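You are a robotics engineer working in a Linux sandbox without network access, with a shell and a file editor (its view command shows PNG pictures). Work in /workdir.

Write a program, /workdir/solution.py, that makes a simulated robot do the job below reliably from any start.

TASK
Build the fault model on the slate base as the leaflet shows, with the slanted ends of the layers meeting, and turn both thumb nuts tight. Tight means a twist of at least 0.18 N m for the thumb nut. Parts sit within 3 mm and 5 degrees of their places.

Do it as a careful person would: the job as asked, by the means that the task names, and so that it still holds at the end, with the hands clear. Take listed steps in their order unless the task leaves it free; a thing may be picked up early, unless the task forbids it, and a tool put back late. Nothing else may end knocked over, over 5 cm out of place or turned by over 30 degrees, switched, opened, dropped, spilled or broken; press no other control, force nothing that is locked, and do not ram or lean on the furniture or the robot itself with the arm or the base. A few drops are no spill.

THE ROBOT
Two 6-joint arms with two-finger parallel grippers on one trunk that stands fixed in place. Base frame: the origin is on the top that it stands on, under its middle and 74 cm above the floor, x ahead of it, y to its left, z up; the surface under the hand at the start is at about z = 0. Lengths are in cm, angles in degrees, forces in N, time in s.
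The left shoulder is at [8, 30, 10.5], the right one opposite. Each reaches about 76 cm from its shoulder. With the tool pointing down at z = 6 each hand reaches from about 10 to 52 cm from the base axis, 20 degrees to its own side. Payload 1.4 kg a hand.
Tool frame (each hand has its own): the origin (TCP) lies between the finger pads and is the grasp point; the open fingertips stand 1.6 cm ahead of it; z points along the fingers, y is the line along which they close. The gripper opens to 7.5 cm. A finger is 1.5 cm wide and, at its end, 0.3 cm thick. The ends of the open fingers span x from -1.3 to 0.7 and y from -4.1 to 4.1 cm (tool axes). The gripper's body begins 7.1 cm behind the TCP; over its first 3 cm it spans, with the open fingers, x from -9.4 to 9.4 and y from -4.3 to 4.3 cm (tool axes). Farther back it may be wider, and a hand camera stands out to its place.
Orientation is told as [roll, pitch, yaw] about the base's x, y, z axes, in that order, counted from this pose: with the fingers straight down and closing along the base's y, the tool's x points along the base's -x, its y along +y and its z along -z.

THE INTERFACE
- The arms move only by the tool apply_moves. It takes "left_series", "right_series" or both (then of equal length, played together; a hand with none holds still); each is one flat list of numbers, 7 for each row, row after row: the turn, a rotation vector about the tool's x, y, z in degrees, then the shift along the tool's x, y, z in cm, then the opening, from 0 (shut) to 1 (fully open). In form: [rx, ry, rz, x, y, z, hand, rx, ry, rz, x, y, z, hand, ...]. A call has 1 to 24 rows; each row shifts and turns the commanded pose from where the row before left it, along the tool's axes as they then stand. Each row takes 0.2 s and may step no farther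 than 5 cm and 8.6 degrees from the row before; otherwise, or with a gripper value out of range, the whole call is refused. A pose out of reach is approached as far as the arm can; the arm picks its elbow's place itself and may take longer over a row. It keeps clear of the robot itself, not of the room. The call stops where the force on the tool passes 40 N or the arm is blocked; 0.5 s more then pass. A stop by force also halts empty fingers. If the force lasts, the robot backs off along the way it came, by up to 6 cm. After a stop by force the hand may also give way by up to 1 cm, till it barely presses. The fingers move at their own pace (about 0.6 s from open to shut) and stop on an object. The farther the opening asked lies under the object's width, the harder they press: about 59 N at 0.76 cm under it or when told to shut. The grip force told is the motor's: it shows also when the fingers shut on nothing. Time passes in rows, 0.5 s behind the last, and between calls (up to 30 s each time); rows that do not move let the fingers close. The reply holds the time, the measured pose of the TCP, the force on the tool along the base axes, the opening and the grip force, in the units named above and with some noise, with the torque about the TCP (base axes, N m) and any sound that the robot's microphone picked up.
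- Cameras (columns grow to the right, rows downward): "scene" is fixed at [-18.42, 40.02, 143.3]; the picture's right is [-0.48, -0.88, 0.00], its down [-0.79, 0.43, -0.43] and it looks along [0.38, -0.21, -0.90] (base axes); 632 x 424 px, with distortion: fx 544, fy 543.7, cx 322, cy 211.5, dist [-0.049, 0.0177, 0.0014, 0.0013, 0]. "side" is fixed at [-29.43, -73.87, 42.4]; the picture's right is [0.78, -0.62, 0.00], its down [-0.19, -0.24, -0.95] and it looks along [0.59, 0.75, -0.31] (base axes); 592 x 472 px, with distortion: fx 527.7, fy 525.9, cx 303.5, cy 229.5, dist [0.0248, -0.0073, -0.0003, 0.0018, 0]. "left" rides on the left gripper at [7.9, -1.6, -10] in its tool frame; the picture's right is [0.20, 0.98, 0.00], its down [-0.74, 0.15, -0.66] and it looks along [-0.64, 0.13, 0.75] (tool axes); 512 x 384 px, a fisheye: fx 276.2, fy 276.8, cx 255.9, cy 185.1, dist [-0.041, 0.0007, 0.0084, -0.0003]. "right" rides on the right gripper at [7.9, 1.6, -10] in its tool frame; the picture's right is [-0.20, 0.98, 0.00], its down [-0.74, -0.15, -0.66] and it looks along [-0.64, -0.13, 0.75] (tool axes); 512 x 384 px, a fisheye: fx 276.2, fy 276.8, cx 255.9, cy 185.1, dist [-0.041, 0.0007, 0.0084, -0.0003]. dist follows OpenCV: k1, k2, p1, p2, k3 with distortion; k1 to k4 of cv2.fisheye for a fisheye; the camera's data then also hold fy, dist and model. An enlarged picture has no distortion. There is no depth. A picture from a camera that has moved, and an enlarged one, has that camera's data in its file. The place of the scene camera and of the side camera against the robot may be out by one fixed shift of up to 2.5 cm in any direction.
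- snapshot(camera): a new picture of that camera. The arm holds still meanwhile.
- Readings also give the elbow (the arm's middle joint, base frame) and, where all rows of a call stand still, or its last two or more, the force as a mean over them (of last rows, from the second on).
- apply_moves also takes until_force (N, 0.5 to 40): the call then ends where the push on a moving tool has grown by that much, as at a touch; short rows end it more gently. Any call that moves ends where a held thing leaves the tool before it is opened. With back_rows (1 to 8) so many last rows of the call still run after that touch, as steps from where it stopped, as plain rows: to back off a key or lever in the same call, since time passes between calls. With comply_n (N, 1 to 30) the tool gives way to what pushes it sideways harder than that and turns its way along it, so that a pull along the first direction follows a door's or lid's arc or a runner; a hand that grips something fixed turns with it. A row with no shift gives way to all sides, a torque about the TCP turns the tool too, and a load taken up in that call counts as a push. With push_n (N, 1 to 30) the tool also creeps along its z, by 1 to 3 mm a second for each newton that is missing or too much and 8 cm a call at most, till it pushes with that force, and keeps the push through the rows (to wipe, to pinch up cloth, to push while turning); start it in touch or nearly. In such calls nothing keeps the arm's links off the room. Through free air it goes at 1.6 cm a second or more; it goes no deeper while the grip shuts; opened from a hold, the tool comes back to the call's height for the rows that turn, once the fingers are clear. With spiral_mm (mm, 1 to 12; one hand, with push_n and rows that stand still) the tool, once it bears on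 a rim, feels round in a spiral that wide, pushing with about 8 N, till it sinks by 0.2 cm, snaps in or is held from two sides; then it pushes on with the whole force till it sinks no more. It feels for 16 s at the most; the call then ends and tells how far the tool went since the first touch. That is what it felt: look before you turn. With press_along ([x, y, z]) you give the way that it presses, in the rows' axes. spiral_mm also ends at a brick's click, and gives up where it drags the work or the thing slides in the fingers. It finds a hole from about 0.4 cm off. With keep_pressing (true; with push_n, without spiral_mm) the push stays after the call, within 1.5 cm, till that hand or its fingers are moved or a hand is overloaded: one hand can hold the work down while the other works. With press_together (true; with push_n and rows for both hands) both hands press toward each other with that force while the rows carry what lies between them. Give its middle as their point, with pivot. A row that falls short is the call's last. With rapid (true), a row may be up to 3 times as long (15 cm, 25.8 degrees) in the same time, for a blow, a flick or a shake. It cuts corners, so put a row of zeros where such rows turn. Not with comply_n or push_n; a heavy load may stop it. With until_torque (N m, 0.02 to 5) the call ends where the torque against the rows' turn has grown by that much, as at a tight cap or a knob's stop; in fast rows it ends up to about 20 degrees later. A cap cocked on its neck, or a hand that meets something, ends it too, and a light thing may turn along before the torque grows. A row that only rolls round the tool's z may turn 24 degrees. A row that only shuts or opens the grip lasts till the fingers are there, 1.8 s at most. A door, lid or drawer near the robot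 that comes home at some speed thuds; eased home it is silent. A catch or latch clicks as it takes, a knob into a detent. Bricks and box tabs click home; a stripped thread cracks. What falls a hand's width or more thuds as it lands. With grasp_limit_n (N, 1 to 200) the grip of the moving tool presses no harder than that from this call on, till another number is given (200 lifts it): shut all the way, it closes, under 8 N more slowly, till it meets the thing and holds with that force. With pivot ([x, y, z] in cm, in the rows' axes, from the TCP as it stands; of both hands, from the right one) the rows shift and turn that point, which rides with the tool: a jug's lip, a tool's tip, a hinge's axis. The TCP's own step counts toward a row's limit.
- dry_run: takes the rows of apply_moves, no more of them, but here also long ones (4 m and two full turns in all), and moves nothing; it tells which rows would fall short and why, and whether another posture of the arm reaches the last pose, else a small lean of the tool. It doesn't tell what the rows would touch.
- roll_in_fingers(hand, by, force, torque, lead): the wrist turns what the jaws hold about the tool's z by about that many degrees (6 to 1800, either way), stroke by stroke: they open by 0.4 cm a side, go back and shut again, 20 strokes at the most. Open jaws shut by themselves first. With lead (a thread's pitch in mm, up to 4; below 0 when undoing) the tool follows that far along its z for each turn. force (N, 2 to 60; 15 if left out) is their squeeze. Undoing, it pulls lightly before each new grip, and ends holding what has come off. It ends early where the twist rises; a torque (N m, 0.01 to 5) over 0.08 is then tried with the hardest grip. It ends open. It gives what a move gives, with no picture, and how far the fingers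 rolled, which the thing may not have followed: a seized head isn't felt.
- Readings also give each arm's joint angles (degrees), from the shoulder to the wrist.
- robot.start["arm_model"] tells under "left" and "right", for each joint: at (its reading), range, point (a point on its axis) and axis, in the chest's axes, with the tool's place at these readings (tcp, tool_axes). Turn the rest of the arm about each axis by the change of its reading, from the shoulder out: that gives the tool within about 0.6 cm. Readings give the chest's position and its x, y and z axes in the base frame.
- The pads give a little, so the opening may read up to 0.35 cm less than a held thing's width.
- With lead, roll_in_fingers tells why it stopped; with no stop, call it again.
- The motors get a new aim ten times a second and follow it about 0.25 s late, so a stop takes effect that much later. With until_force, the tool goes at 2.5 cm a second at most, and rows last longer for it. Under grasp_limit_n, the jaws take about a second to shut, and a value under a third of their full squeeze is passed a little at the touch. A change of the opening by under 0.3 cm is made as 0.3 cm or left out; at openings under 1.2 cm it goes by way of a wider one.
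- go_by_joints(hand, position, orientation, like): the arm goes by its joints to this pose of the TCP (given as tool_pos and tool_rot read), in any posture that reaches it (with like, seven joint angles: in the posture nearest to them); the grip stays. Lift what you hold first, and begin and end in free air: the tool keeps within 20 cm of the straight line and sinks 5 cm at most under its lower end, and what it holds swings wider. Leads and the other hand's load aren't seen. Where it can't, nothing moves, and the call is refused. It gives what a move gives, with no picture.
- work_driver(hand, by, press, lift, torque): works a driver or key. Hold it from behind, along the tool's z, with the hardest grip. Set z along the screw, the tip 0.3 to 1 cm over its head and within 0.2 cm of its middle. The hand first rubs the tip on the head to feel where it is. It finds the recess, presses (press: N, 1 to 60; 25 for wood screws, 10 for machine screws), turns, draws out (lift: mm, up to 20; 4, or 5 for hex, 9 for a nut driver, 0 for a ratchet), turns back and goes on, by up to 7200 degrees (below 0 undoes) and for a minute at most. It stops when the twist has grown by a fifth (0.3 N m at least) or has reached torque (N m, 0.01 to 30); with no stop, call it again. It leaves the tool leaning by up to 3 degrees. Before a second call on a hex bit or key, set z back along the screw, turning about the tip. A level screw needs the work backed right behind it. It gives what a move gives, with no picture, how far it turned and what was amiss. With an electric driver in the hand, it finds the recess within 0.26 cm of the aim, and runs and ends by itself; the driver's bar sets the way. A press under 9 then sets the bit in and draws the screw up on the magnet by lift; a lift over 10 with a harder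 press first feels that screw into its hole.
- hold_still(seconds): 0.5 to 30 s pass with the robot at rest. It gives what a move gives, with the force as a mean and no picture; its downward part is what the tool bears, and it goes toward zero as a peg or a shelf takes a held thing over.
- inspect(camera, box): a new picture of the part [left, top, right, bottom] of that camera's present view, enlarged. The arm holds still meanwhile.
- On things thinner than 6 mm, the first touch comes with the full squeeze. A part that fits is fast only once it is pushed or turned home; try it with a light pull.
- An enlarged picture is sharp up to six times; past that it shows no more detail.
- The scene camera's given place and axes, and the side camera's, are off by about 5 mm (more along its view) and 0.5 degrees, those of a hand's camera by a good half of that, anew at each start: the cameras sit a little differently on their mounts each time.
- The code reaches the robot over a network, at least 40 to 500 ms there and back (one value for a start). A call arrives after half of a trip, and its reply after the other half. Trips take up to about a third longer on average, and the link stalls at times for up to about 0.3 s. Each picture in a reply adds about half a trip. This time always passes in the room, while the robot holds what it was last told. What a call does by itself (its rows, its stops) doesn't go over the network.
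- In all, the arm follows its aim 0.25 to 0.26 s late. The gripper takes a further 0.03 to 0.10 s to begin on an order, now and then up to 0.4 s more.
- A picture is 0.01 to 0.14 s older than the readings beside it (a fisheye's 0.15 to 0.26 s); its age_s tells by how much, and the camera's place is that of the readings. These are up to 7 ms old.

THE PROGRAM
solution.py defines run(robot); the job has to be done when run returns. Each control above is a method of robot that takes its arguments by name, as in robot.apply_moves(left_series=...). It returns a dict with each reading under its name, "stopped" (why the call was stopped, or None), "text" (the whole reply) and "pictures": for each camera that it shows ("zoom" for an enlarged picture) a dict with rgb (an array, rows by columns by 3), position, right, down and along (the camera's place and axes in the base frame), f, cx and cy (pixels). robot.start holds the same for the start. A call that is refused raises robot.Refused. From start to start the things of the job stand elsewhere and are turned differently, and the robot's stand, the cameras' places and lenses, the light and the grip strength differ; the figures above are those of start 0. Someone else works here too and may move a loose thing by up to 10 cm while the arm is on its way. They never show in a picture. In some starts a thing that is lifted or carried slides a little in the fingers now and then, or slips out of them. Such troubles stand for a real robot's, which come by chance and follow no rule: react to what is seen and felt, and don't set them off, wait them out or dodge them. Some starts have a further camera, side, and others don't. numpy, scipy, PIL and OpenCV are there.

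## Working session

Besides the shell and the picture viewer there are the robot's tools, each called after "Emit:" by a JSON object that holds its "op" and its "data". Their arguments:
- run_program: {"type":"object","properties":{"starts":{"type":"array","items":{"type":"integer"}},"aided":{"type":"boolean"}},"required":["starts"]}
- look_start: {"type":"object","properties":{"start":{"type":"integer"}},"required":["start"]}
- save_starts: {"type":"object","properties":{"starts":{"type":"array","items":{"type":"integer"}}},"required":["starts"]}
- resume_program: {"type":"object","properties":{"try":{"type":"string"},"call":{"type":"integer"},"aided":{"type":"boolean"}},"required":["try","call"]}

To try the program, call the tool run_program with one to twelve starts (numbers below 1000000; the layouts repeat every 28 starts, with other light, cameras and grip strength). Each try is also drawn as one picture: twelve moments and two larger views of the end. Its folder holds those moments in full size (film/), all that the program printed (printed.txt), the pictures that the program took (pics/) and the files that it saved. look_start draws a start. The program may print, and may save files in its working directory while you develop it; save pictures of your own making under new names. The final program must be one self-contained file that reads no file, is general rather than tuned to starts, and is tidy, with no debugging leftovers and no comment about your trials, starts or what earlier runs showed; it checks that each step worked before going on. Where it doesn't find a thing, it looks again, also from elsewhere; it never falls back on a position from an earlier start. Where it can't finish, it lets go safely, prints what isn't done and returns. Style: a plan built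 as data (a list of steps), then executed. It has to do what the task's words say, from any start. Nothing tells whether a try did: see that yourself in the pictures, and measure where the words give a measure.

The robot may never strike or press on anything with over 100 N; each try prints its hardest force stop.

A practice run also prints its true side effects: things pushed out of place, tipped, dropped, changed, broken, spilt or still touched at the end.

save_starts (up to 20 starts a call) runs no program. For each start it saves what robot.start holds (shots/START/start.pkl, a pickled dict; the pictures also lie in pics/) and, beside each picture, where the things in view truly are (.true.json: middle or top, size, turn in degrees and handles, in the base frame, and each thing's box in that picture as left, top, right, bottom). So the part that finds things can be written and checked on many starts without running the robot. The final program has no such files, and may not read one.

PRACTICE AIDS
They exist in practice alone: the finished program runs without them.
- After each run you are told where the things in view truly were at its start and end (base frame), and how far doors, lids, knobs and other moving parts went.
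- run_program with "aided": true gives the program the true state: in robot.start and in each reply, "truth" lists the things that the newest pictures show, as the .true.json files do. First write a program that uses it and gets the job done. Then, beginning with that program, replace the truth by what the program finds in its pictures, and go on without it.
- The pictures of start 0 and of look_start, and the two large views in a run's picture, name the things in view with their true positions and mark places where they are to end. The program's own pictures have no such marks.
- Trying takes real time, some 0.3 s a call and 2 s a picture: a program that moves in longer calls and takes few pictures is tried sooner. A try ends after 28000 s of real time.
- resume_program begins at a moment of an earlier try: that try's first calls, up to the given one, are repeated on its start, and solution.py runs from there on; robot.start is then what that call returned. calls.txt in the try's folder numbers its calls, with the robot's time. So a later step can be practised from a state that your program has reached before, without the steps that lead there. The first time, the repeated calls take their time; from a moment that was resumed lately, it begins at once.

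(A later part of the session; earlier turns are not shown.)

```bash
cd /workdir && cat src/c_shapes.py; sed -n 1,228p src/d_fit.py
```

```text
# ---------------------------------------------------------------- the kit
# The base's frame lies on the table under its middle, x along the rods, the label toward -y.
# A layer's frame lies on its underside at the inner hole, x toward its square end.

SLATE_TOP = 2.2
SLATE_OUTLINE = ((13.46, 5.945, 0.2), (13.435, 5.915, 2.15))
INNER_ROD, OUTER_ROD = 5.2, 9.0
INNER_TOP, OUTER_TOP = 13.4, 12.6
ROD_RADIUS = 0.29
WIDTH = 4.6
SQUARE_END = 5.3
HOLE_RADIUS = 0.375
SLANT = math.tan(math.radians(25))
FAULT_GAP = 0.08
THICKNESS = {"pink": 2.4, "red": 1.6, "black": 1.3, "blue": 1.6, "cream": 2.0, "yellow": 2.4, "green": 1.3}
STACKS = {-1: ("pink", "red", "black", "blue", "cream", "green"),
          1: ("red", "black", "blue", "cream", "yellow", "green")}
MODEL_TOP = SLATE_TOP + sum(THICKNESS[colour] for colour in STACKS[1])
NUT_RADIUS, NUT_FACE, NUT_HOLE, NUT_HEIGHT = 1.3, 1.18, 0.325, 1.45
NUT_BOSS, BOSS_RADIUS = 0.52, 0.8
NUT_STARTS = INNER_TOP - 0.4
FINGER_REACH, FINGER_HALF = 1.6, 0.65


def grasp_pose(along, lift, lean, way=1):
    """The tool's pose in a thing's frame, with the fingertips at along and lift.

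    The camera is on the side of way * x, and the hand leans toward it.
    """
    return (shift(along, 0, lift + FINGER_HALF * abs(math.sin(math.radians(lean)))) @ turn(z=90 + 90 * way)
            @ pose(DOWN) @ turn(y=-lean) @ shift(z=-FINGER_REACH))


class Solid:
    """The convex hull of some points."""

    def __init__(self, corners):
        self.corners = np.array(corners, float)
        self.planes = np.unique(np.round(ConvexHull(self.corners).equations, 5) + 0.0, axis=0)

    def height(self, points):
        """How far points lie outside the nearest face; below zero inside."""
        return (points @ self.planes[:, :3].T + self.planes[:, 3]).max(-1)

    def hides(self, eye, points, grow=0.0):
        start = self.planes[:, :3] @ eye + self.planes[:, 3] - grow
        slope = (points - eye) @ self.planes[:, :3].T
        slope = np.where(np.abs(slope) < 1e-9, 1e-9, slope)
        t = -start / slope
        enter = np.where(slope < 0, t, 0).max(1)
        return enter < np.where(slope > 0, t, 1).min(1)

    def edges(self):
        on = np.abs(self.corners @ self.planes[:, :3].T + self.planes[:, 3]) < 1e-3
        pairs = itertools.combinations(range(len(self.corners)), 2)
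        return [(self.corners[i], self.corners[j], self.planes[on[i] & on[j]])
                for i, j in pairs if (on[i] & on[j]).sum() == 2]


def box(x, y, z):
    return Solid(list(itertools.product(x, y, z)))


def line_marks(a, b, step, weight=1.0):
    """Rows of point, direction and weight along a straight edge."""
    a, b = np.asarray(a, float), np.asarray(b, float)
    length = np.linalg.norm(b - a)
    n = max(1, int(length / step))
    t = (np.arange(n)[:, None] + 0.75) / (n + 0.5)
    return np.hstack([a + t * (b - a), np.tile(np.r_[(b - a) / length, weight], (n, 1))])


def arc_marks(centre, radius, n, weight=1.0, middle=0.0, span=2 * np.pi):
    a = middle + span * ((np.arange(n) + 0.5) / n - 0.5)
    c, s, o = np.cos(a), np.sin(a), np.zeros(n)
    return np.c_[centre[0] + radius * c, centre[1] + radius * s, centre[2] + o, -s, c, o, o + weight]


def flank_marks(eye, x, lower, upper, step, weight=1.0):
    """Both outlines of an upright cone or cylinder; lower and upper are (radius, height)."""
    toward = math.atan2(eye[1], eye[0] - x)
    half = math.acos(min(0.9, lower[0] / max(math.hypot(eye[1], eye[0] - x), 1e-6)))
    return [line_marks(*[(x + r * math.cos(a), r * math.sin(a), z) for r, z in (lower, upper)], step, weight)
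            for a in (toward - half, toward + half)]


def dots(xs, ys, z):
    return np.array([(x, y, z) for x in xs for y in ys], float)


def border(x0, x1, y, z):
    """Points round a level rectangle."""
    return np.vstack([dots(np.linspace(x0 + 1, x1 - 1, 6), (-y, y), z),
                      dots((x0, x1), np.linspace(1 - y, y - 1, 4), z)])


class Shape:
    """How a thing is searched for.

    By colour: it has tints, and points inside and around its face; it needs a share of bare table around it and
    a share of itself in sight; pitch, headings and ways_round are the poses to try.
    By its edges: marks gives points on them; clear is the share of them that shows it where it is expected, and
    proof the share that does so anywhere; those at an x below telling tell it from its likes.
    """

    bare, in_sight, pitch, headings, ways_round = 0.35, 0.8, 0.8, range(-90, 90, 10), (0,)
    clear, proof, telling, has_ends, upside_down = 0.55, 0.55, math.inf, True, False

    @property
    def length(self):
        return np.ptp(self.solid.corners[:, 0])


class Block(Shape):
    """A flat-faced thing."""

    def __init__(self, solid):
        self.solid, self.solids = solid, [solid]
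        self.edges = solid.edges()
        points = np.vstack([solid.corners] + [line_marks(a, b, 1.5)[:, :3] for a, b, _ in self.edges])
        self.balls = np.c_[points, np.zeros(len(points))]

    def outline(self, eye, step):
        marks = []
        for a, b, planes in self.edges:
            facing = (planes[:, :3] @ eye + planes[:, 3]) / np.linalg.norm(eye - (a + b) / 2)
            if facing.max() > 0.04:
                marks.append(line_marks(a, b, step, 0.6 if facing.min() > 0.04 else 1.0))
        return marks


class Layer(Block):
    """One stratum; side is -1 for the leaflet's left block and 1 for its right one."""

    clear, proof, ways_round = 0.7, 0.7, (0, 180)
    width, apertures, bores = WIDTH, (7.2, 6.0), (0, OUTER_ROD - INNER_ROD)

    def __init__(self, side, level, upside_down=False):
        self.side, self.level, self.upside_down, self.colour = side, level, upside_down, STACKS[side][level]
        self.name = "%s %s layer" % ("left" if side < 0 else "right", self.colour)
        self.top = THICKNESS[self.colour]
        self.floor = SLATE_TOP + sum(THICKNESS[colour] for colour in STACKS[side][:level])
        middle = (SLATE_TOP + MODEL_TOP) / 2
        ends = [FAULT_GAP - INNER_ROD + side * SLANT * (middle - self.floor - z) for z in (0, self.top)]
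        ends = ends[::-1] if upside_down else ends
        profile = [(ends[0], 0), (ends[1], self.top), (SQUARE_END, self.top), (SQUARE_END, 0)]
        super().__init__(Solid([(x, y, z) for x, z in profile for y in (-WIDTH / 2, WIDTH / 2)]))
        self.ends = ends  # dev
        self.tints, self.telling = (self.colour,), max(ends) + 0.01
        self.inside = dots(np.linspace(max(ends) + 0.5, SQUARE_END - 0.5, 6), (-1.7, -0.9, 0.9, 1.7), self.top)
        self.balls = np.vstack([self.balls, np.c_[self.inside, np.zeros(len(self.inside))]])
        self.around = border(min(ends) - 1, SQUARE_END + 1, WIDTH / 2 + 1, self.top / 2)
        self.middle = np.array([(min(ends) + SQUARE_END) / 2, 0, self.top / 2])
        self.seat = flat(side * INNER_ROD, 0, 0 if side > 0 else 180, self.floor)

    @staticmethod
    def is_seated(miss):
        """Whether a pose, as seen from its seat, is that of a layer that lies flat there."""
        return np.hypot(*miss[:2, 3]) < 0.7 and abs(miss[2, 3]) < 0.35 and gap(miss, np.eye(4))[1] < 4.5

    def turned_over(self):
        return Layer(self.side, self.level, not self.upside_down)

    @staticmethod
    def attitudes():
        """The ways that it may be turned after a fall, with this side up."""
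        tilts = [(roll, 0) for roll in range(-72, 91, 18)]
        tilts += [(0, pitch) for pitch in (-65, -45, -30, -15, 15, 30, 45, 65, 90)]
        tilts += itertools.product((-25, 25), (-18, 18))
        return [turn(z=heading) @ turn(y=pitch) @ turn(x=roll) for roll, pitch in tilts for heading in range(0, 360, 8)]

    def carrying_grasps(self):
        reach = (SQUARE_END - self.telling) / 2 - 1.3
        return [grasp_pose((SQUARE_END + self.telling) / 2 + way * share * reach, lift, lean, way)
                for lift in (self.top / 5, self.top - 0.7) for share in (0, 0.5, -0.5, 1, -1)
                for lean in (15, 0, 30, 45, -10, -20, -30) for way in (1, -1)]

    def holes(self, eye):
        z = self.top if eye[2] > self.top else 0.0
        return [arc_marks((x, 0, z), HOLE_RADIUS, 12, 1.5) for x in self.bores]

    def marks(self, eye, step):
        return np.vstack(self.outline(eye, step) + self.holes(eye))


class Base(Block):
    """The slate with its four rods."""

    name, tints = "slate base", ("black",)
    in_sight, pitch = 0.6, 1.5
    haunt = box((22, 90), (-36, 36), (0, INNER_TOP + 0.2))
    inside = np.vstack([border(-12.3, 12.3, 4.8, SLATE_TOP), border(-11.3, 11.3, 3.6, SLATE_TOP)])
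    around = border(-14.8, 14.8, 7.3, SLATE_TOP / 2)
    middle = np.array([0, 0, SLATE_TOP / 2])

    def __init__(self):
        super().__init__(Solid([(u * x, v * y, z) for x, y, z in SLATE_OUTLINE for u in (-1, 1) for v in (-1, 1)]))
        self.solids += [box((side * x - 0.3, side * x + 0.3), (-0.3, 0.3), (0, top)) for side in (-1, 1)
                        for x, top in ((INNER_ROD, INNER_TOP), (OUTER_ROD, OUTER_TOP))]

    def rods(self, eye, step):
        marks = []
        for x, top, cone, tip in ((INNER_ROD, INNER_TOP, 0.1, 0.2), (OUTER_ROD, OUTER_TOP, 0.45, 0.13)):
            for side in (-1, 1):
                marks += flank_marks(eye, side * x, (ROD_RADIUS, SLATE_TOP), (ROD_RADIUS, top - cone), step, 0.5)
                away = math.atan2(-eye[1], side * x - eye[0])
                marks.append(arc_marks((side * x, 0, top - 0.05), tip, 3, 1.0, away, 2.4))
                marks.append(arc_marks((side * x, 0, SLATE_TOP), ROD_RADIUS, 3, 0.7, away + np.pi, 2.4))
        return marks

    def marks(self, eye, step):
        return np.vstack(self.outline(eye, step) + self.rods(eye, step))


class Stud(Shape):
    """The threaded end of an inner rod, in the base's frame."""

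    has_ends = False

    def __init__(self, side):
        self.middle = np.array([side * INNER_ROD, 0, INNER_TOP])

    def marks(self, eye, step):
        x = self.middle[0]
        flanks = flank_marks(eye, x, (ROD_RADIUS, MODEL_TOP + 0.15), (ROD_RADIUS, INNER_TOP - 0.1), step / 1.5)
        return np.vstack(flanks + [arc_marks(self.middle, 0.2, 16)])


class Nut(Shape):
    """A knurled disc on a boss; its frame lies on its underside."""

    name, tints = "thumb nut", ("amber", "yellow", "cream")
    bare, in_sight, pitch, headings, has_ends = 0.7, 0.9, 0.5, (0,), False
    inside, around = (arc_marks((0, 0, z), radius, 10)[:, :3] for radius, z in ((0.8, NUT_HEIGHT), (2.2, 0.7)))
    clear, proof = 0.6, 0.79
    top, width, apertures, bores = NUT_HEIGHT, 2 * NUT_RADIUS, (5.0, 4.0), (0,)

    def __init__(self, upside_down=False):
        self.upside_down = upside_down
        self.disc = (0, NUT_HEIGHT - NUT_BOSS) if upside_down else (NUT_BOSS, NUT_HEIGHT)
        self.middle = np.array([0, 0, np.mean(self.disc)])
        rims = np.vstack([arc_marks((0, 0, z), NUT_RADIUS, 12, middle=np.pi / 12)[:, :3] for z in (0, NUT_HEIGHT)])
        self.solid = Solid(rims)
        self.solids = [self.solid]
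        self.balls = np.c_[rims, np.zeros(len(rims))]

    @staticmethod
    def is_seated(miss):
        """Whether a pose, as seen from where the thread takes it, is that of a nut on its rod."""
        return np.hypot(*miss[:2, 3]) < 0.6 and -1.2 < miss[2, 3] < 0.3 and tilt_of(miss) < 15

    def turned_over(self):
        return Nut(not self.upside_down)

    @staticmethod
    def attitudes():
        return [np.eye(4)] + [turn(z=heading) @ turn(y=tilt) for tilt in (25, 50, 90) for heading in range(0, 360, 20)]

    def carrying_grasps(self):
        return [turn(z=heading) @ grasp_pose(-lean / 90, 0.3, lean)
                for lean in (20, 0, 40, -15, -30, 50) for heading in range(0, 360, 30)]

    def marks(self, eye, step):
        toward, n, (low, high) = math.atan2(eye[1], eye[0]), int(np.clip(8 / step, 16, 60)), self.disc
        slope = np.hypot(*eye[:2]) / max(eye[2] - NUT_HEIGHT, 1e-3)
        marks = [arc_marks((0, 0, NUT_HEIGHT), NUT_HOLE, n // 2)] if slope < 8 else []
        if step < 0.25 and slope < 3 and not self.upside_down:
            return np.vstack(marks + [arc_marks((0, 0, high), NUT_FACE, n),
                                      arc_marks((0, 0, low), NUT_RADIUS - 0.06, n // 4, 0.3, toward, 2.4)])
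        rim = arc_marks((0, 0, high - 0.07), NUT_RADIUS - 0.05, n // 2, 1.0, toward + np.pi, np.pi)
        if self.upside_down:
            over_boss = rim[:, :2] + eye[:2] / np.hypot(*eye[:2]) * min(slope * NUT_BOSS, 1.0)
            rim = rim[np.linalg.norm(over_boss, axis=1) > BOSS_RADIUS + 0.05]
            marks += [arc_marks((0, 0, NUT_HEIGHT), BOSS_RADIUS, n * 3 // 4),
                      arc_marks((0, 0, high - 0.1), NUT_RADIUS - 0.07, n // 2, 0.8, toward, 2.8)]
        if slope > 0.15:
            marks += flank_marks(eye, 0, (NUT_RADIUS, low), (NUT_RADIUS, high - 0.1), step)
        return np.vstack(marks + [rim, arc_marks((0, 0, low), NUT_RADIUS - 0.05, n // 2, 0.8, toward, 2.8)])


class Leaflet(Shape):
    """A board that leans back from its front edge, at -y."""

    name, tints = "leaflet", ("cream",)
    bare, in_sight, pitch, headings = 0.01, 0.45, 1.5, range(-120, -59, 4)
    haunt = box((58, 90), (-55, 55), (0, 27))
    FACE = np.array([(-21, -9.65, 0), (21, -9.65, 0), (21, 4.5, 26.5), (-21, 4.5, 26.5)])
    middle = FACE.mean(0)

    def __init__(self):
        self.solid = Solid(np.vstack([self.FACE, [(-21, 9.65, 0), (21, 9.65, 0)]]))
        self.solids = [self.solid]
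        rim = self.marks(None, 4.0)[:, :3] - self.middle
        self.inside, self.around = self.middle + 0.94 * rim, self.middle + 1.09 * rim

    def marks(self, eye, step):
        return np.vstack([line_marks(a, b, step) for a, b in zip(self.FACE, np.roll(self.FACE, 1, 0))])
# ---------------------------------------------------------------- fitting outlines to pictures


def nudge(d):
    """The pose of a small turn (degrees) and shift."""
    return pose(rot(d[:3]), d[3:])


def about(point, d):
    """A turn about a point, and a shift."""
    return shift(*point) @ nudge(d) @ shift(*-point)


def offset(A, B):
    D = inv(A) @ B
    return np.r_[rotvec(D), D[:3, 3]]


def adjoint(T):
    """Carries a small turn and shift out of frame T."""
    R, A = T[:3, :3], np.zeros((6, 6))
    A[:3, :3] = A[3:, 3:] = R
    A[3:, :3] = np.cross(np.eye(3), T[:3, 3]) @ R * (np.pi / 180)
    return A


def leeway(*deviations):
    """The covariance of independent turns about, and shifts along, a frame's axes."""
    return np.diag(np.square(deviations))


def sample(image, pixels):
    pixels = np.asarray(pixels, np.float32)
    return cv2.remap(image, pixels[..., 0], pixels[..., 1], cv2.INTER_LINEAR, borderMode=cv2.BORDER_REPLICATE)


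def in_picture(view, pixels, border=3):
    x, y = pixels[..., 0], pixels[..., 1]
    inside = (x > border) & (y > border) & (x < view.width - 1 - border) & (y < view.height - 1 - border)
    if view.model == "fisheye":
        inside &= np.hypot(x - view.width / 2, y - view.height / 2) < 0.53 * view.width
    return inside


def unhidden(view, points, blockers):
    """Which points (camera frame) a view shows."""
    keep = in_picture(view, view.pixels(points)) & (points[:, 2] > 1)
    for solid, at, grow in blockers:
        back = inv(at)
        keep &= ~solid.hides(back[:3, 3], apply(back, points), grow)
    return keep


def visible_marks(view, shape, T, blockers, spacing):
    """Marks on the edges of a shape at pose T (camera frame) that no blocker hides."""
    eye = inv(T)[:3, 3]
    marks = shape.marks(eye, spacing * np.linalg.norm(eye - shape.middle) / view.f[0])
    return marks[unhidden(view, apply(T, marks[:, :3]), blockers)]


def marks_in_view(view, marks, T):
    pixels = view.pixels(apply(T, marks[:, :3]))
    along = view.pixels(apply(T, marks[:, :3] + 0.02 * marks[:, 3:6])) - pixels
    along /= np.maximum(np.linalg.norm(along, axis=1, keepdims=True), 1e-9)
    return pixels, along, along[:, ::-1] * (1, -1)


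def find_steps(view, pixels, along, normal, reach, blur):
    """The steps in colour across each mark: their distances from it and their weights."""
    pad = int(4 * blur) + 2
    s = np.arange(-reach - pad, reach + pad + 0.1, 0.5)
    grid = pixels[:, None] + s[None, :, None] * normal[:, None]
    profile = np.mean([sample(view.levels, grid + t * blur * along[:, None]) for t in (-1.5, -0.5, 0.5, 1.5)], 0)
    sharp, broad = (ndimage.gaussian_filter1d(profile, k * blur, axis=1, order=1) * blur * n
                    for k, n in ((1.2, 5.0), (4.0, 10.0)))
    slope = np.linalg.norm(sharp, axis=2)
    left, mid, right = slope[:, :-2], slope[:, 1:-1], slope[:, 2:]
    peak = (mid > left) & (mid >= right) & (np.abs(s[1:-1]) <= reach)
    where = s[1:-1] + 0.25 * (left - right) / np.minimum(left - 2 * mid + right, -1e-6)
    sharp, broad = (np.linalg.norm(g / (profile + 30), axis=2)[:, 1:-1] for g in (sharp, broad))
    power = np.sqrt(sharp * np.minimum(broad, 2 * sharp)) * peak
    best = np.argsort(-power, axis=1)[:, :5]
    power = np.take_along_axis(power, best, 1)
    return np.take_along_axis(where, best, 1) * (power > 0), power ** 2 / (power ** 2 + 0.12 ** 2)


class Fit:
    """A pose in the camera's frame, and what the picture tells about it; found is how well each mark met an edge.

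    T respects the prior pose; free is where the picture alone would put it.
    """

    def __init__(self, T, free=None, information=None, marks=np.zeros((0, 7)), found=np.zeros(0)):
        self.T, self.free, self.information, self.marks, self.found = T, free, information, marks, found
        self.count, self.weights = len(marks), marks[:, 6] / (marks[:, 6].sum() + 1e-9)
        self.score = self.weights @ found

    def evidence(self, shape):
        """Above zero where the edges that tell a shape from its likes were found."""
        return (self.weights * (self.found - 0.45))[self.marks[:, 0] < shape.telling].sum()

    def likeness(self, shape):
        """About 1 where the shape lies just so, and less for one that is the wrong way up or round."""
        return (self.score + min(self.evidence(shape), 0.12)) * min(1, self.count / 50)

    def rightness(self, shape):
        """Tells which way round a shape lies."""
        return self.score + self.evidence(shape) / 2

    def merit(self, shape):
        """Tells a shape from its twin."""
        return self.score + 2 * self.evidence(shape)


def fit_edges(view, shape, T, prior, covariance, reach, blockers, blur):
    """Move a shape from pose T (camera frame) till its edges lie on those in the picture."""
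    stiff = np.linalg.inv(covariance)
    fine = 0.8 * blur
    widths = [max(fine, w) for w in (reach / 1.5, reach / 2.5, reach / 4.5)] + [1.3 * fine, fine]
    for stage, width in enumerate(widths):
        marks = visible_marks(view, shape, T, blockers, 5 * blur)
        if len(marks) < 8:
            return Fit(T)
        pixels, along, normal = marks_in_view(view, marks, T)
        where, weight = find_steps(view, pixels, along, normal, max(reach if stage == 0 else 2.5 * width, 2.5), blur)
        J = np.stack([((view.pixels(apply(T @ nudge(d), marks[:, :3])) - pixels) * normal).sum(1) / 0.01
                      for d in 0.01 * np.eye(6)], 1)
        away, d = offset(prior, T), np.zeros(6)
        for _ in range(5):
            miss = where - (J @ d)[:, None]
            pull = weight * np.exp(-0.5 * (miss / width) ** 2)
            total = pull.sum(1)
            w = marks[:, 6] * total / (total + 0.3) / width ** 2
            information = J.T @ (J * w[:, None])
            aim = (pull * miss).sum(1) / np.maximum(total, 1e-9)
            d += np.linalg.solve(information + stiff, J.T @ (w * aim) - stiff @ (away + d))
        T = T @ nudge(d)
    found = (weight * np.exp(-0.5 * ((where - (J @ d)[:, None]) / (1.5 * fine)) ** 2)).max(1)
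    free = T @ nudge(np.linalg.solve(information + leeway(*[0.3] * 3, *[1.0] * 3), stiff @ (away + d)))
    return Fit(T, free, information, marks, found)


def edge_scores(view, marks, T, moves, blur):
    """How well the marks lie on edges for each move (camera frame) of the shape at pose T."""
    key = "tensor %.1f" % blur
    if not hasattr(view, key):
        smooth = cv2.GaussianBlur(np.log(view.levels + 30), (0, 0), blur)
        gx, gy = (cv2.Sobel(smooth, cv2.CV_32F, *d) * (0.3 * blur) for d in ((1, 0), (0, 1)))
        setattr(view, key, np.dstack([(gx * gx).sum(2), (gx * gy).sum(2), (gy * gy).sum(2)]))
    normal = marks_in_view(view, marks, T)[2]
    points = np.einsum("kij,nj->kni", moves[:, :3, :3], apply(T, marks[:, :3])) + moves[:, None, :3, 3]
    pixels = view.pixels(points)
    g = sample(getattr(view, key), pixels)
    nx, ny = normal.T
    across = g[..., 0] * nx * nx + 2 * g[..., 1] * nx * ny + g[..., 2] * ny * ny
    across = np.maximum(0, 3 * across - 2 * (g[..., 0] + g[..., 2]))
    return np.average(across / (across + 0.15 ** 2) * in_picture(view, pixels), axis=1, weights=marks[:, 6])


def coverage(view, shape, T, colour, shifts=np.zeros((1, 2))):
    """The sum of an image over a shape's silhouette, for each of some shifts in pixels."""
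    outline = view.pixels(apply(T, shape.solid.corners))
    pitch, mask = np.ptp(outline, axis=0).max() / 24, np.zeros((25, 25), np.uint8)
    cv2.fillConvexPoly(mask, cv2.convexHull(np.int32((outline - outline.min(0)) / pitch * 16)), 1, shift=4)
    return sample(colour, outline.min(0) + pitch * np.argwhere(mask.T) + shifts[:, None]).sum(1) * pitch ** 2


def search_edges(view, shape, poses, span, blockers, blur, count=3, colour=None):
    """The best few places of a shape within span pixels of some poses, which differ only in how they are turned.

    colour is an image that is 1 where the shape's colour is seen, and -1 where another is.
    """
    steps = np.arange(-span, span + 0.1, 2.0 * blur)
    centre = apply(poses[0], shape.middle)
    right = np.cross((0, 1, 0), centre)
    right /= np.linalg.norm(right)
    down = np.cross(centre, right) / np.linalg.norm(centre)
    shifts = np.stack(np.meshgrid(steps, steps, indexing="ij"), -1).reshape(-1, 2)
    moves = np.tile(np.eye(4), (len(shifts), 1, 1))
    moves[:, :3, :3] = Rotation.from_rotvec(shifts @ (down, -right) / view.f[0]).as_matrix()
    scores, covered = np.zeros((len(poses), len(moves))), np.ones((len(poses), len(moves)))
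    if colour is not None:
        covered = np.maximum([coverage(view, shape, P, colour, shifts) for P in poses], 1e-6)
    for k, P in enumerate(poses):
        marks = visible_marks(view, shape, P, blockers, 8 * blur) if covered[k].max() > 0.6 * covered.max() else ()
        if len(marks) >= 8:
            scores[k] = edge_scores(view, marks, P, moves, 1.6 * blur) * covered[k]
    scores = scores.reshape(len(poses), len(steps), -1)
    peaks = (scores * (scores == ndimage.maximum_filter(scores, 5))).ravel()
    return [moves[i % len(moves)] @ poses[i // len(moves)] for i in np.argsort(-peaks)[:count]]


def either_way(shape, T, swivel, slack):
    """A shape either way up and round at a pose: each time the shape, its pose and the covariance of that."""
    for way_up, angle in itertools.product((shape, shape.turned_over()), shape.ways_round):
        A = adjoint(shift(*way_up.middle))
        yield way_up, T @ about(way_up.middle, (0, 0, angle, 0, 0, 0)), A @ leeway(*[swivel] * 3, *[slack] * 3) @ A.T


def fit_freely(view, shape, T, covariance, blockers):
    """Fit a shape whose pose is only roughly known."""
    fit, reach = Fit(T), 0.17 * shape.width * view.f[0] / np.linalg.norm(T[:3, 3])
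    for share in (1.0, 0.5, 0.5):
        fit = fit_edges(view, shape, fit.T, fit.T, covariance, share * reach, blockers, 2.6 * share * view.blur)
    return fit


def locate(view, shape, T, covariance, blockers=()):
    """The best fit of a shape that is expected at pose T (camera frame) with the given covariance."""
    centre = apply(T, shape.middle)
    across = np.eye(3) - np.outer(centre, centre) / (centre @ centre)
    J = across @ T[:3, :3] @ adjoint(shift(*-shape.middle))[3:]
    scale = view.f[0] / np.linalg.norm(centre)
    span = 2.5 * scale * math.sqrt(np.linalg.eigvalsh(J @ covariance @ J.T)[-1])
    swivel = min(2.0 * math.sqrt(covariance[2, 2]), 15.0) if shape.has_ends else 0.0
    angles = np.linspace(-swivel, swivel, 1 + 2 * math.ceil(swivel / 3))
    turns = [about(shape.middle, (0, 0, angle, 0, 0, 0)) for angle in angles]
    blur, best = view.blur, Fit(T)
    for _ in range(4):
        starts = [(best.T, 2.5 * blur), (best.T, np.clip(span, 5 * blur, 9 * blur))]
        if span > 7 * blur or swivel > 3:
            places = search_edges(view, shape, best.T @ turns, span, blockers, max(1.5 * blur, span / 24))
            starts += [(S, 6 * blur) for S in places]
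        fits = [fit_edges(view, shape, S, T, covariance, reach, blockers, blur) for S, reach in starts]
        before, best = best, max([best] + fits, key=lambda fit: fit.score)
        if span < 20 * blur or best.score > 0.9 or best.score < before.score + 0.02:
            break
    return best
```

```bash
cd /workdir && awk '/fit 852 left/{p=1} p' runs/046_start226/log.txt | grep -v "candidate\|identify" | cut -c1-200 | grep -v "make out thumb nut \[ *\(6\|7\)[0-9]" | grep -v "fit [0-9]* scene" | head -70
```

```text
      fit 852 left thumb nut 0.91 51
    make out thumb nut [ 39.9  -10.4    0.72] 1.22/0.91 [40.01 -9.61  1.26] 39
   missing []
      fit 853 left thumb nut 0.86 105
    look [0.98 0.38]
  lies thumb nut [39.88 -9.97  1.07] 0 39  true [([39.7, -9.6, 1.0], -112.0, 39), ([32.6, -10.5, 13.1], 129.0, 0)]
  drag thumb nut left [ 4.25  4.23 -0.22] [-34.74 -29.15 -95.46]
      fit 854 left thumb nut 0.88 43
      fit 854 left slate base 0.92 111
   dragged [46.39 -3.19  5.9 ] [([39.6, -9.5, 1.1], -111.0, 42), ([32.6, -10.5, 13.1], 129.0, 0)]
    make out thumb nut [40.6  -9.    0.72] 0.73/0.75 [ 38.26 -10.25   5.09] 41
   missing ['thumb nut']
      fit 863 right thumb nut 0.67 63
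    make out thumb nut [ 46.9  -73.4    0.72] 0.73/0.67U [ 48.6  -77.84  -0.25] 24
      fit 864 right thumb nut 0.31 58
      fit 865 right thumb nut 0.31 56
      fit 866 right thumb nut 0.28 73
      fit 867 right thumb nut 0.3 73
      fit 868 right thumb nut 0.29 60
   missing ['thumb nut']
   missing ['thumb nut']
      fit 877 left thumb nut 0.54 30
      fit 878 left thumb nut 0.5 32
      fit 879 left thumb nut 0.82 42
      fit 880 left thumb nut 0.16 51
      fit 881 left thumb nut 0.2 46
      fit 882 left thumb nut 0.15 56
      fit 883 left thumb nut 0.15 60
      fit 884 left thumb nut 0.21 40
   missing ['thumb nut']
    make out thumb nut [ 35.   -11.1   13.13] 0.79/0.79 [ 37.32 -10.78   7.4 ] 88
    make out thumb nut [ 37.8  -10.4    7.22] 0.60/0.82 [38.87 -9.9   3.22] 89
   missing ['thumb nut']
      fit 892 left thumb nut 0.51 85
      fit 893 left thumb nut 0.51 85
      fit 894 left thumb nut 0.53 73
      fit 895 left thumb nut 0.11 43
      fit 896 left thumb nut 0.1 64
      fit 897 left thumb nut 0.18 51
      fit 898 left thumb nut 0.15 51
      fit 899 left thumb nut 0.11 56
   missing ['thumb nut']
    make out thumb nut [ 35.7  -11.1   11.72] 0.47/0.54 [ 33.96 -12.32  15.19] 29
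   missing ['thumb nut']
      fit 908 left thumb nut 0.52 67
      fit 909 left thumb nut 0.53 73
      fit 910 left thumb nut 0.52 63
      fit 911 left thumb nut 0.19 48
      fit 912 left thumb nut 0.19 51
      fit 913 left thumb nut 0.12 64
   missing ['thumb nut']
    make out thumb nut [39.2  40.7   0.72] 0.76/0.56 [39.03 41.99  2.89] 47
   missing ['thumb nut']
      fit 922 left thumb nut 0.82 49
    make out thumb nut [56.   47.7   0.72] 0.89/0.82 [49.72 41.15  3.82] 44
      fit 923 left thumb nut 0.77 46
    make out thumb nut [51.1  42.1   0.72] 0.75/0.77 [47.44 40.93  3.8 ] 44
      fit 924 left thumb nut 0.45 55
    make out thumb nut [53.9  47.    0.72] 0.60/0.45U [54.55 45.67  2.77] 38
      fit 925 left thumb nut 0.43 54
      fit 926 left thumb nut 0.45 54
      fit 927 left thumb nut 0.39 51
      fit 928 left thumb nut 0.43 54
      fit 929 left thumb nut 0.49 51
   missing ['thumb nut']
    make out thumb nut [37.1  40.    0.72] 0.47/0.36U [38.15 41.45  1.42] 57
   missing ['thumb nut']
      fit 938 left thumb nut 0.39 100
      fit 939 left thumb nut 0.38 101
      fit 940 left thumb nut 0.45 52
```

```bash
cd /workdir && cat ed.py final.py plan_test.py; grep -h "left the tool" runs/04[25]_*/log.txt | grep TROUBLE | wc -l; for d in runs/04[25]_*; do awk -v d=$d '/^== /{s=$0} /^TROUBLE.*left the tool/{print d, s}' $d/log.txt; done
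```

```text
def sub(path, old, new, count=1):
    path='/workdir/src/'+path
    s=open(path).read(); assert old in s,(path,old); open(path,'w').write(s.replace(old,new,count))
def between(path, a, b, new):
    path='/workdir/src/'+path
    s=open(path).read(); i=s.index(a); j=s.index(b,i) if b else len(s); open(path,'w').write(s[:i]+new+s[j:])
"""Build the final solution.py: no dev lines."""
import glob,re,ast,builtins
parts=[''.join(l for l in open(f) if not l.rstrip().endswith('# dev')).rstrip('\n')+'\n' for f in sorted(glob.glob('/workdir/src/[a-w]_*.py'))]
s='\n\n'.join(parts); tree=ast.parse(s)
known=set(dir(builtins))
for n in ast.walk(tree):
    if isinstance(n,(ast.FunctionDef,ast.ClassDef)): known.add(n.name)
    elif isinstance(n,ast.Name) and not isinstance(n.ctx,ast.Load): known.add(n.id)
    elif isinstance(n,ast.arg): known.add(n.arg)
    elif isinstance(n,ast.alias): known.add(n.asname or n.name)
    elif isinstance(n,ast.ExceptHandler): known.add(n.name)
used={n.id for n in ast.walk(tree) if isinstance(n,ast.Name) and isinstance(n.ctx,ast.Load)}
attrs={n.attr for n in ast.walk(tree) if isinstance(n,ast.Attribute) and isinstance(n.ctx,ast.Load)}
sets={n.attr for n in ast.walk(tree) if isinstance(n,ast.Attribute) and not isinstance(n.ctx,ast.Load)}
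print('undefined',used-known,'\nunused',(known-set(dir(builtins))-used-attrs)|(sets-attrs),'\nlong',[k+1 for k,l in enumerate(s.split('\n')) if len(l)>120], len(s.split('\n')))
import sys
open(sys.argv[1] if len(sys.argv)>1 else '/workdir/solution.py','w').write(s)
import sys,time; sys.path.insert(0,'/workdir')
from fake import *
g=load_all(); globals().update(g); from builtins import print
def patch(room):
    room.snapshot=lambda arm=None:None
    room.refind=lambda *a:True; room.learn_from=lambda *a:None; room.see_load=lambda *a:True
    g['aim_at_rods']=lambda room,arm:room.base.T
    g['check_seat']=lambda *a:None; g['glance']=lambda *a:None
    op=g['_pick']=g.get('_pick',g['pick'])
    def pk(room,arm,thing,*a):
        room.robot.r['stop_at']=thing.shape.width; room.picks+=1; return op(room,arm,thing,*a)
    g['pick']=pk; room.picks=0
class Done(Exception): pass
def done(*a): raise Done()
def make(n):
    room=Room(Fake(g,n)); T=truth(n)
    from_truth(room,[t for t in T if t['name']!='thumb nut' or (abs(t['centre'][1])<75 and 0<t['centre'][0]<70 and t['centre'][2]<1)]); patch(room)
    if not room.leaflet.spot: room.leaflet.spot=Spot(room.estimate,flat(64.7,15.9,-98.5) if n==5 else flat(63,room.base.centre[1],-90),1,1)
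    room.mark_table(); return room
if __name__=='__main__':
  for n in [int(a) for a in sys.argv[1:]] or range(28):
    room=make(n); t0=time.time()
    for arm in room.arms: draw_back(room,arm)
    for arm in room.arms: park(arm)
    log('=== start',n); msg=[]
    for l in room.layers:
        if not l.spot: l.base,l.seat=room.base,l.shape.seat; msg.append('missing'); continue
        try: build_layer(room,l)
        except Exception as e:
            msg.append(str(e)+(str(l.centre) if l.spot else '')); log(traceback.format_exc()); l.spot=None; l.base,l.seat=room.base,l.shape.seat
            for a in room.arms: a.load=None
    g['see_nut_in_hand']=done
    for side in (-1,1):
        if not any(nut.spot for nut in room.nuts): msg.append('no nut'); continue
        try: set_nut_on(room,side)
        except Done:
            for a in room.arms:
                if a.load: a.load.base,a.load.seat=room.base,shift(side*INNER_ROD,0,MODEL_TOP); a.load=None
        except Exception as e: msg.append('NUT '+str(e)); log(traceback.format_exc()); break
    print(n,room.picks,round(time.time()-t0,1),room.robot.rows,msg,flush=True)
7
runs/045_start208 == put the left black layer on its rods 0 297.4 real 454
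runs/045_start208 == put the right red layer on its rods 0 666.1 real 1002
runs/045_start215 == put the right red layer on its rods 0 611.3 real 882
runs/045_start216 == put the left red layer on its rods 0 189.4 real 331
runs/045_start216 == screw the right thumb nut tight 0 1246.9 real 2694
runs/045_start217 == put the left black layer on its rods 0 373.0 real 546
runs/045_start217 == screw the left thumb nut tight 0 1530.3 real 2826awk: fatal: cannot open file `runs/042_start196/log.txt' for reading: No such file or directory
awk: fatal: cannot open file `runs/042_start197/log.txt' for reading: No such file or directory
awk: fatal: cannot open file `runs/042_start198/log.txt' for reading: No such file or directory
awk: fatal: cannot open file `runs/042_start199/log.txt' for reading: No such file or directory
awk: fatal: cannot open file `runs/042_start200/log.txt' for reading: No such file or directory
awk: fatal: cannot open file `runs/042_start201/log.txt' for reading: No such file or directory
awk: fatal: cannot open file `runs/042_start202/log.txt' for reading: No such file or directory
awk: fatal: cannot open file `runs/042_start203/log.txt' for reading: No such file or directory
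awk: fatal: cannot open file `runs/042_start204/log.txt' for reading: No such file or directory
awk: fatal: cannot open file `runs/042_start205/log.txt' for reading: No such file or directory
awk: fatal: cannot open file `runs/042_start206/log.txt' for reading: No such file or directory
awk: fatal: cannot open file `runs/042_start207/log.txt' for reading: No such file or directory
```

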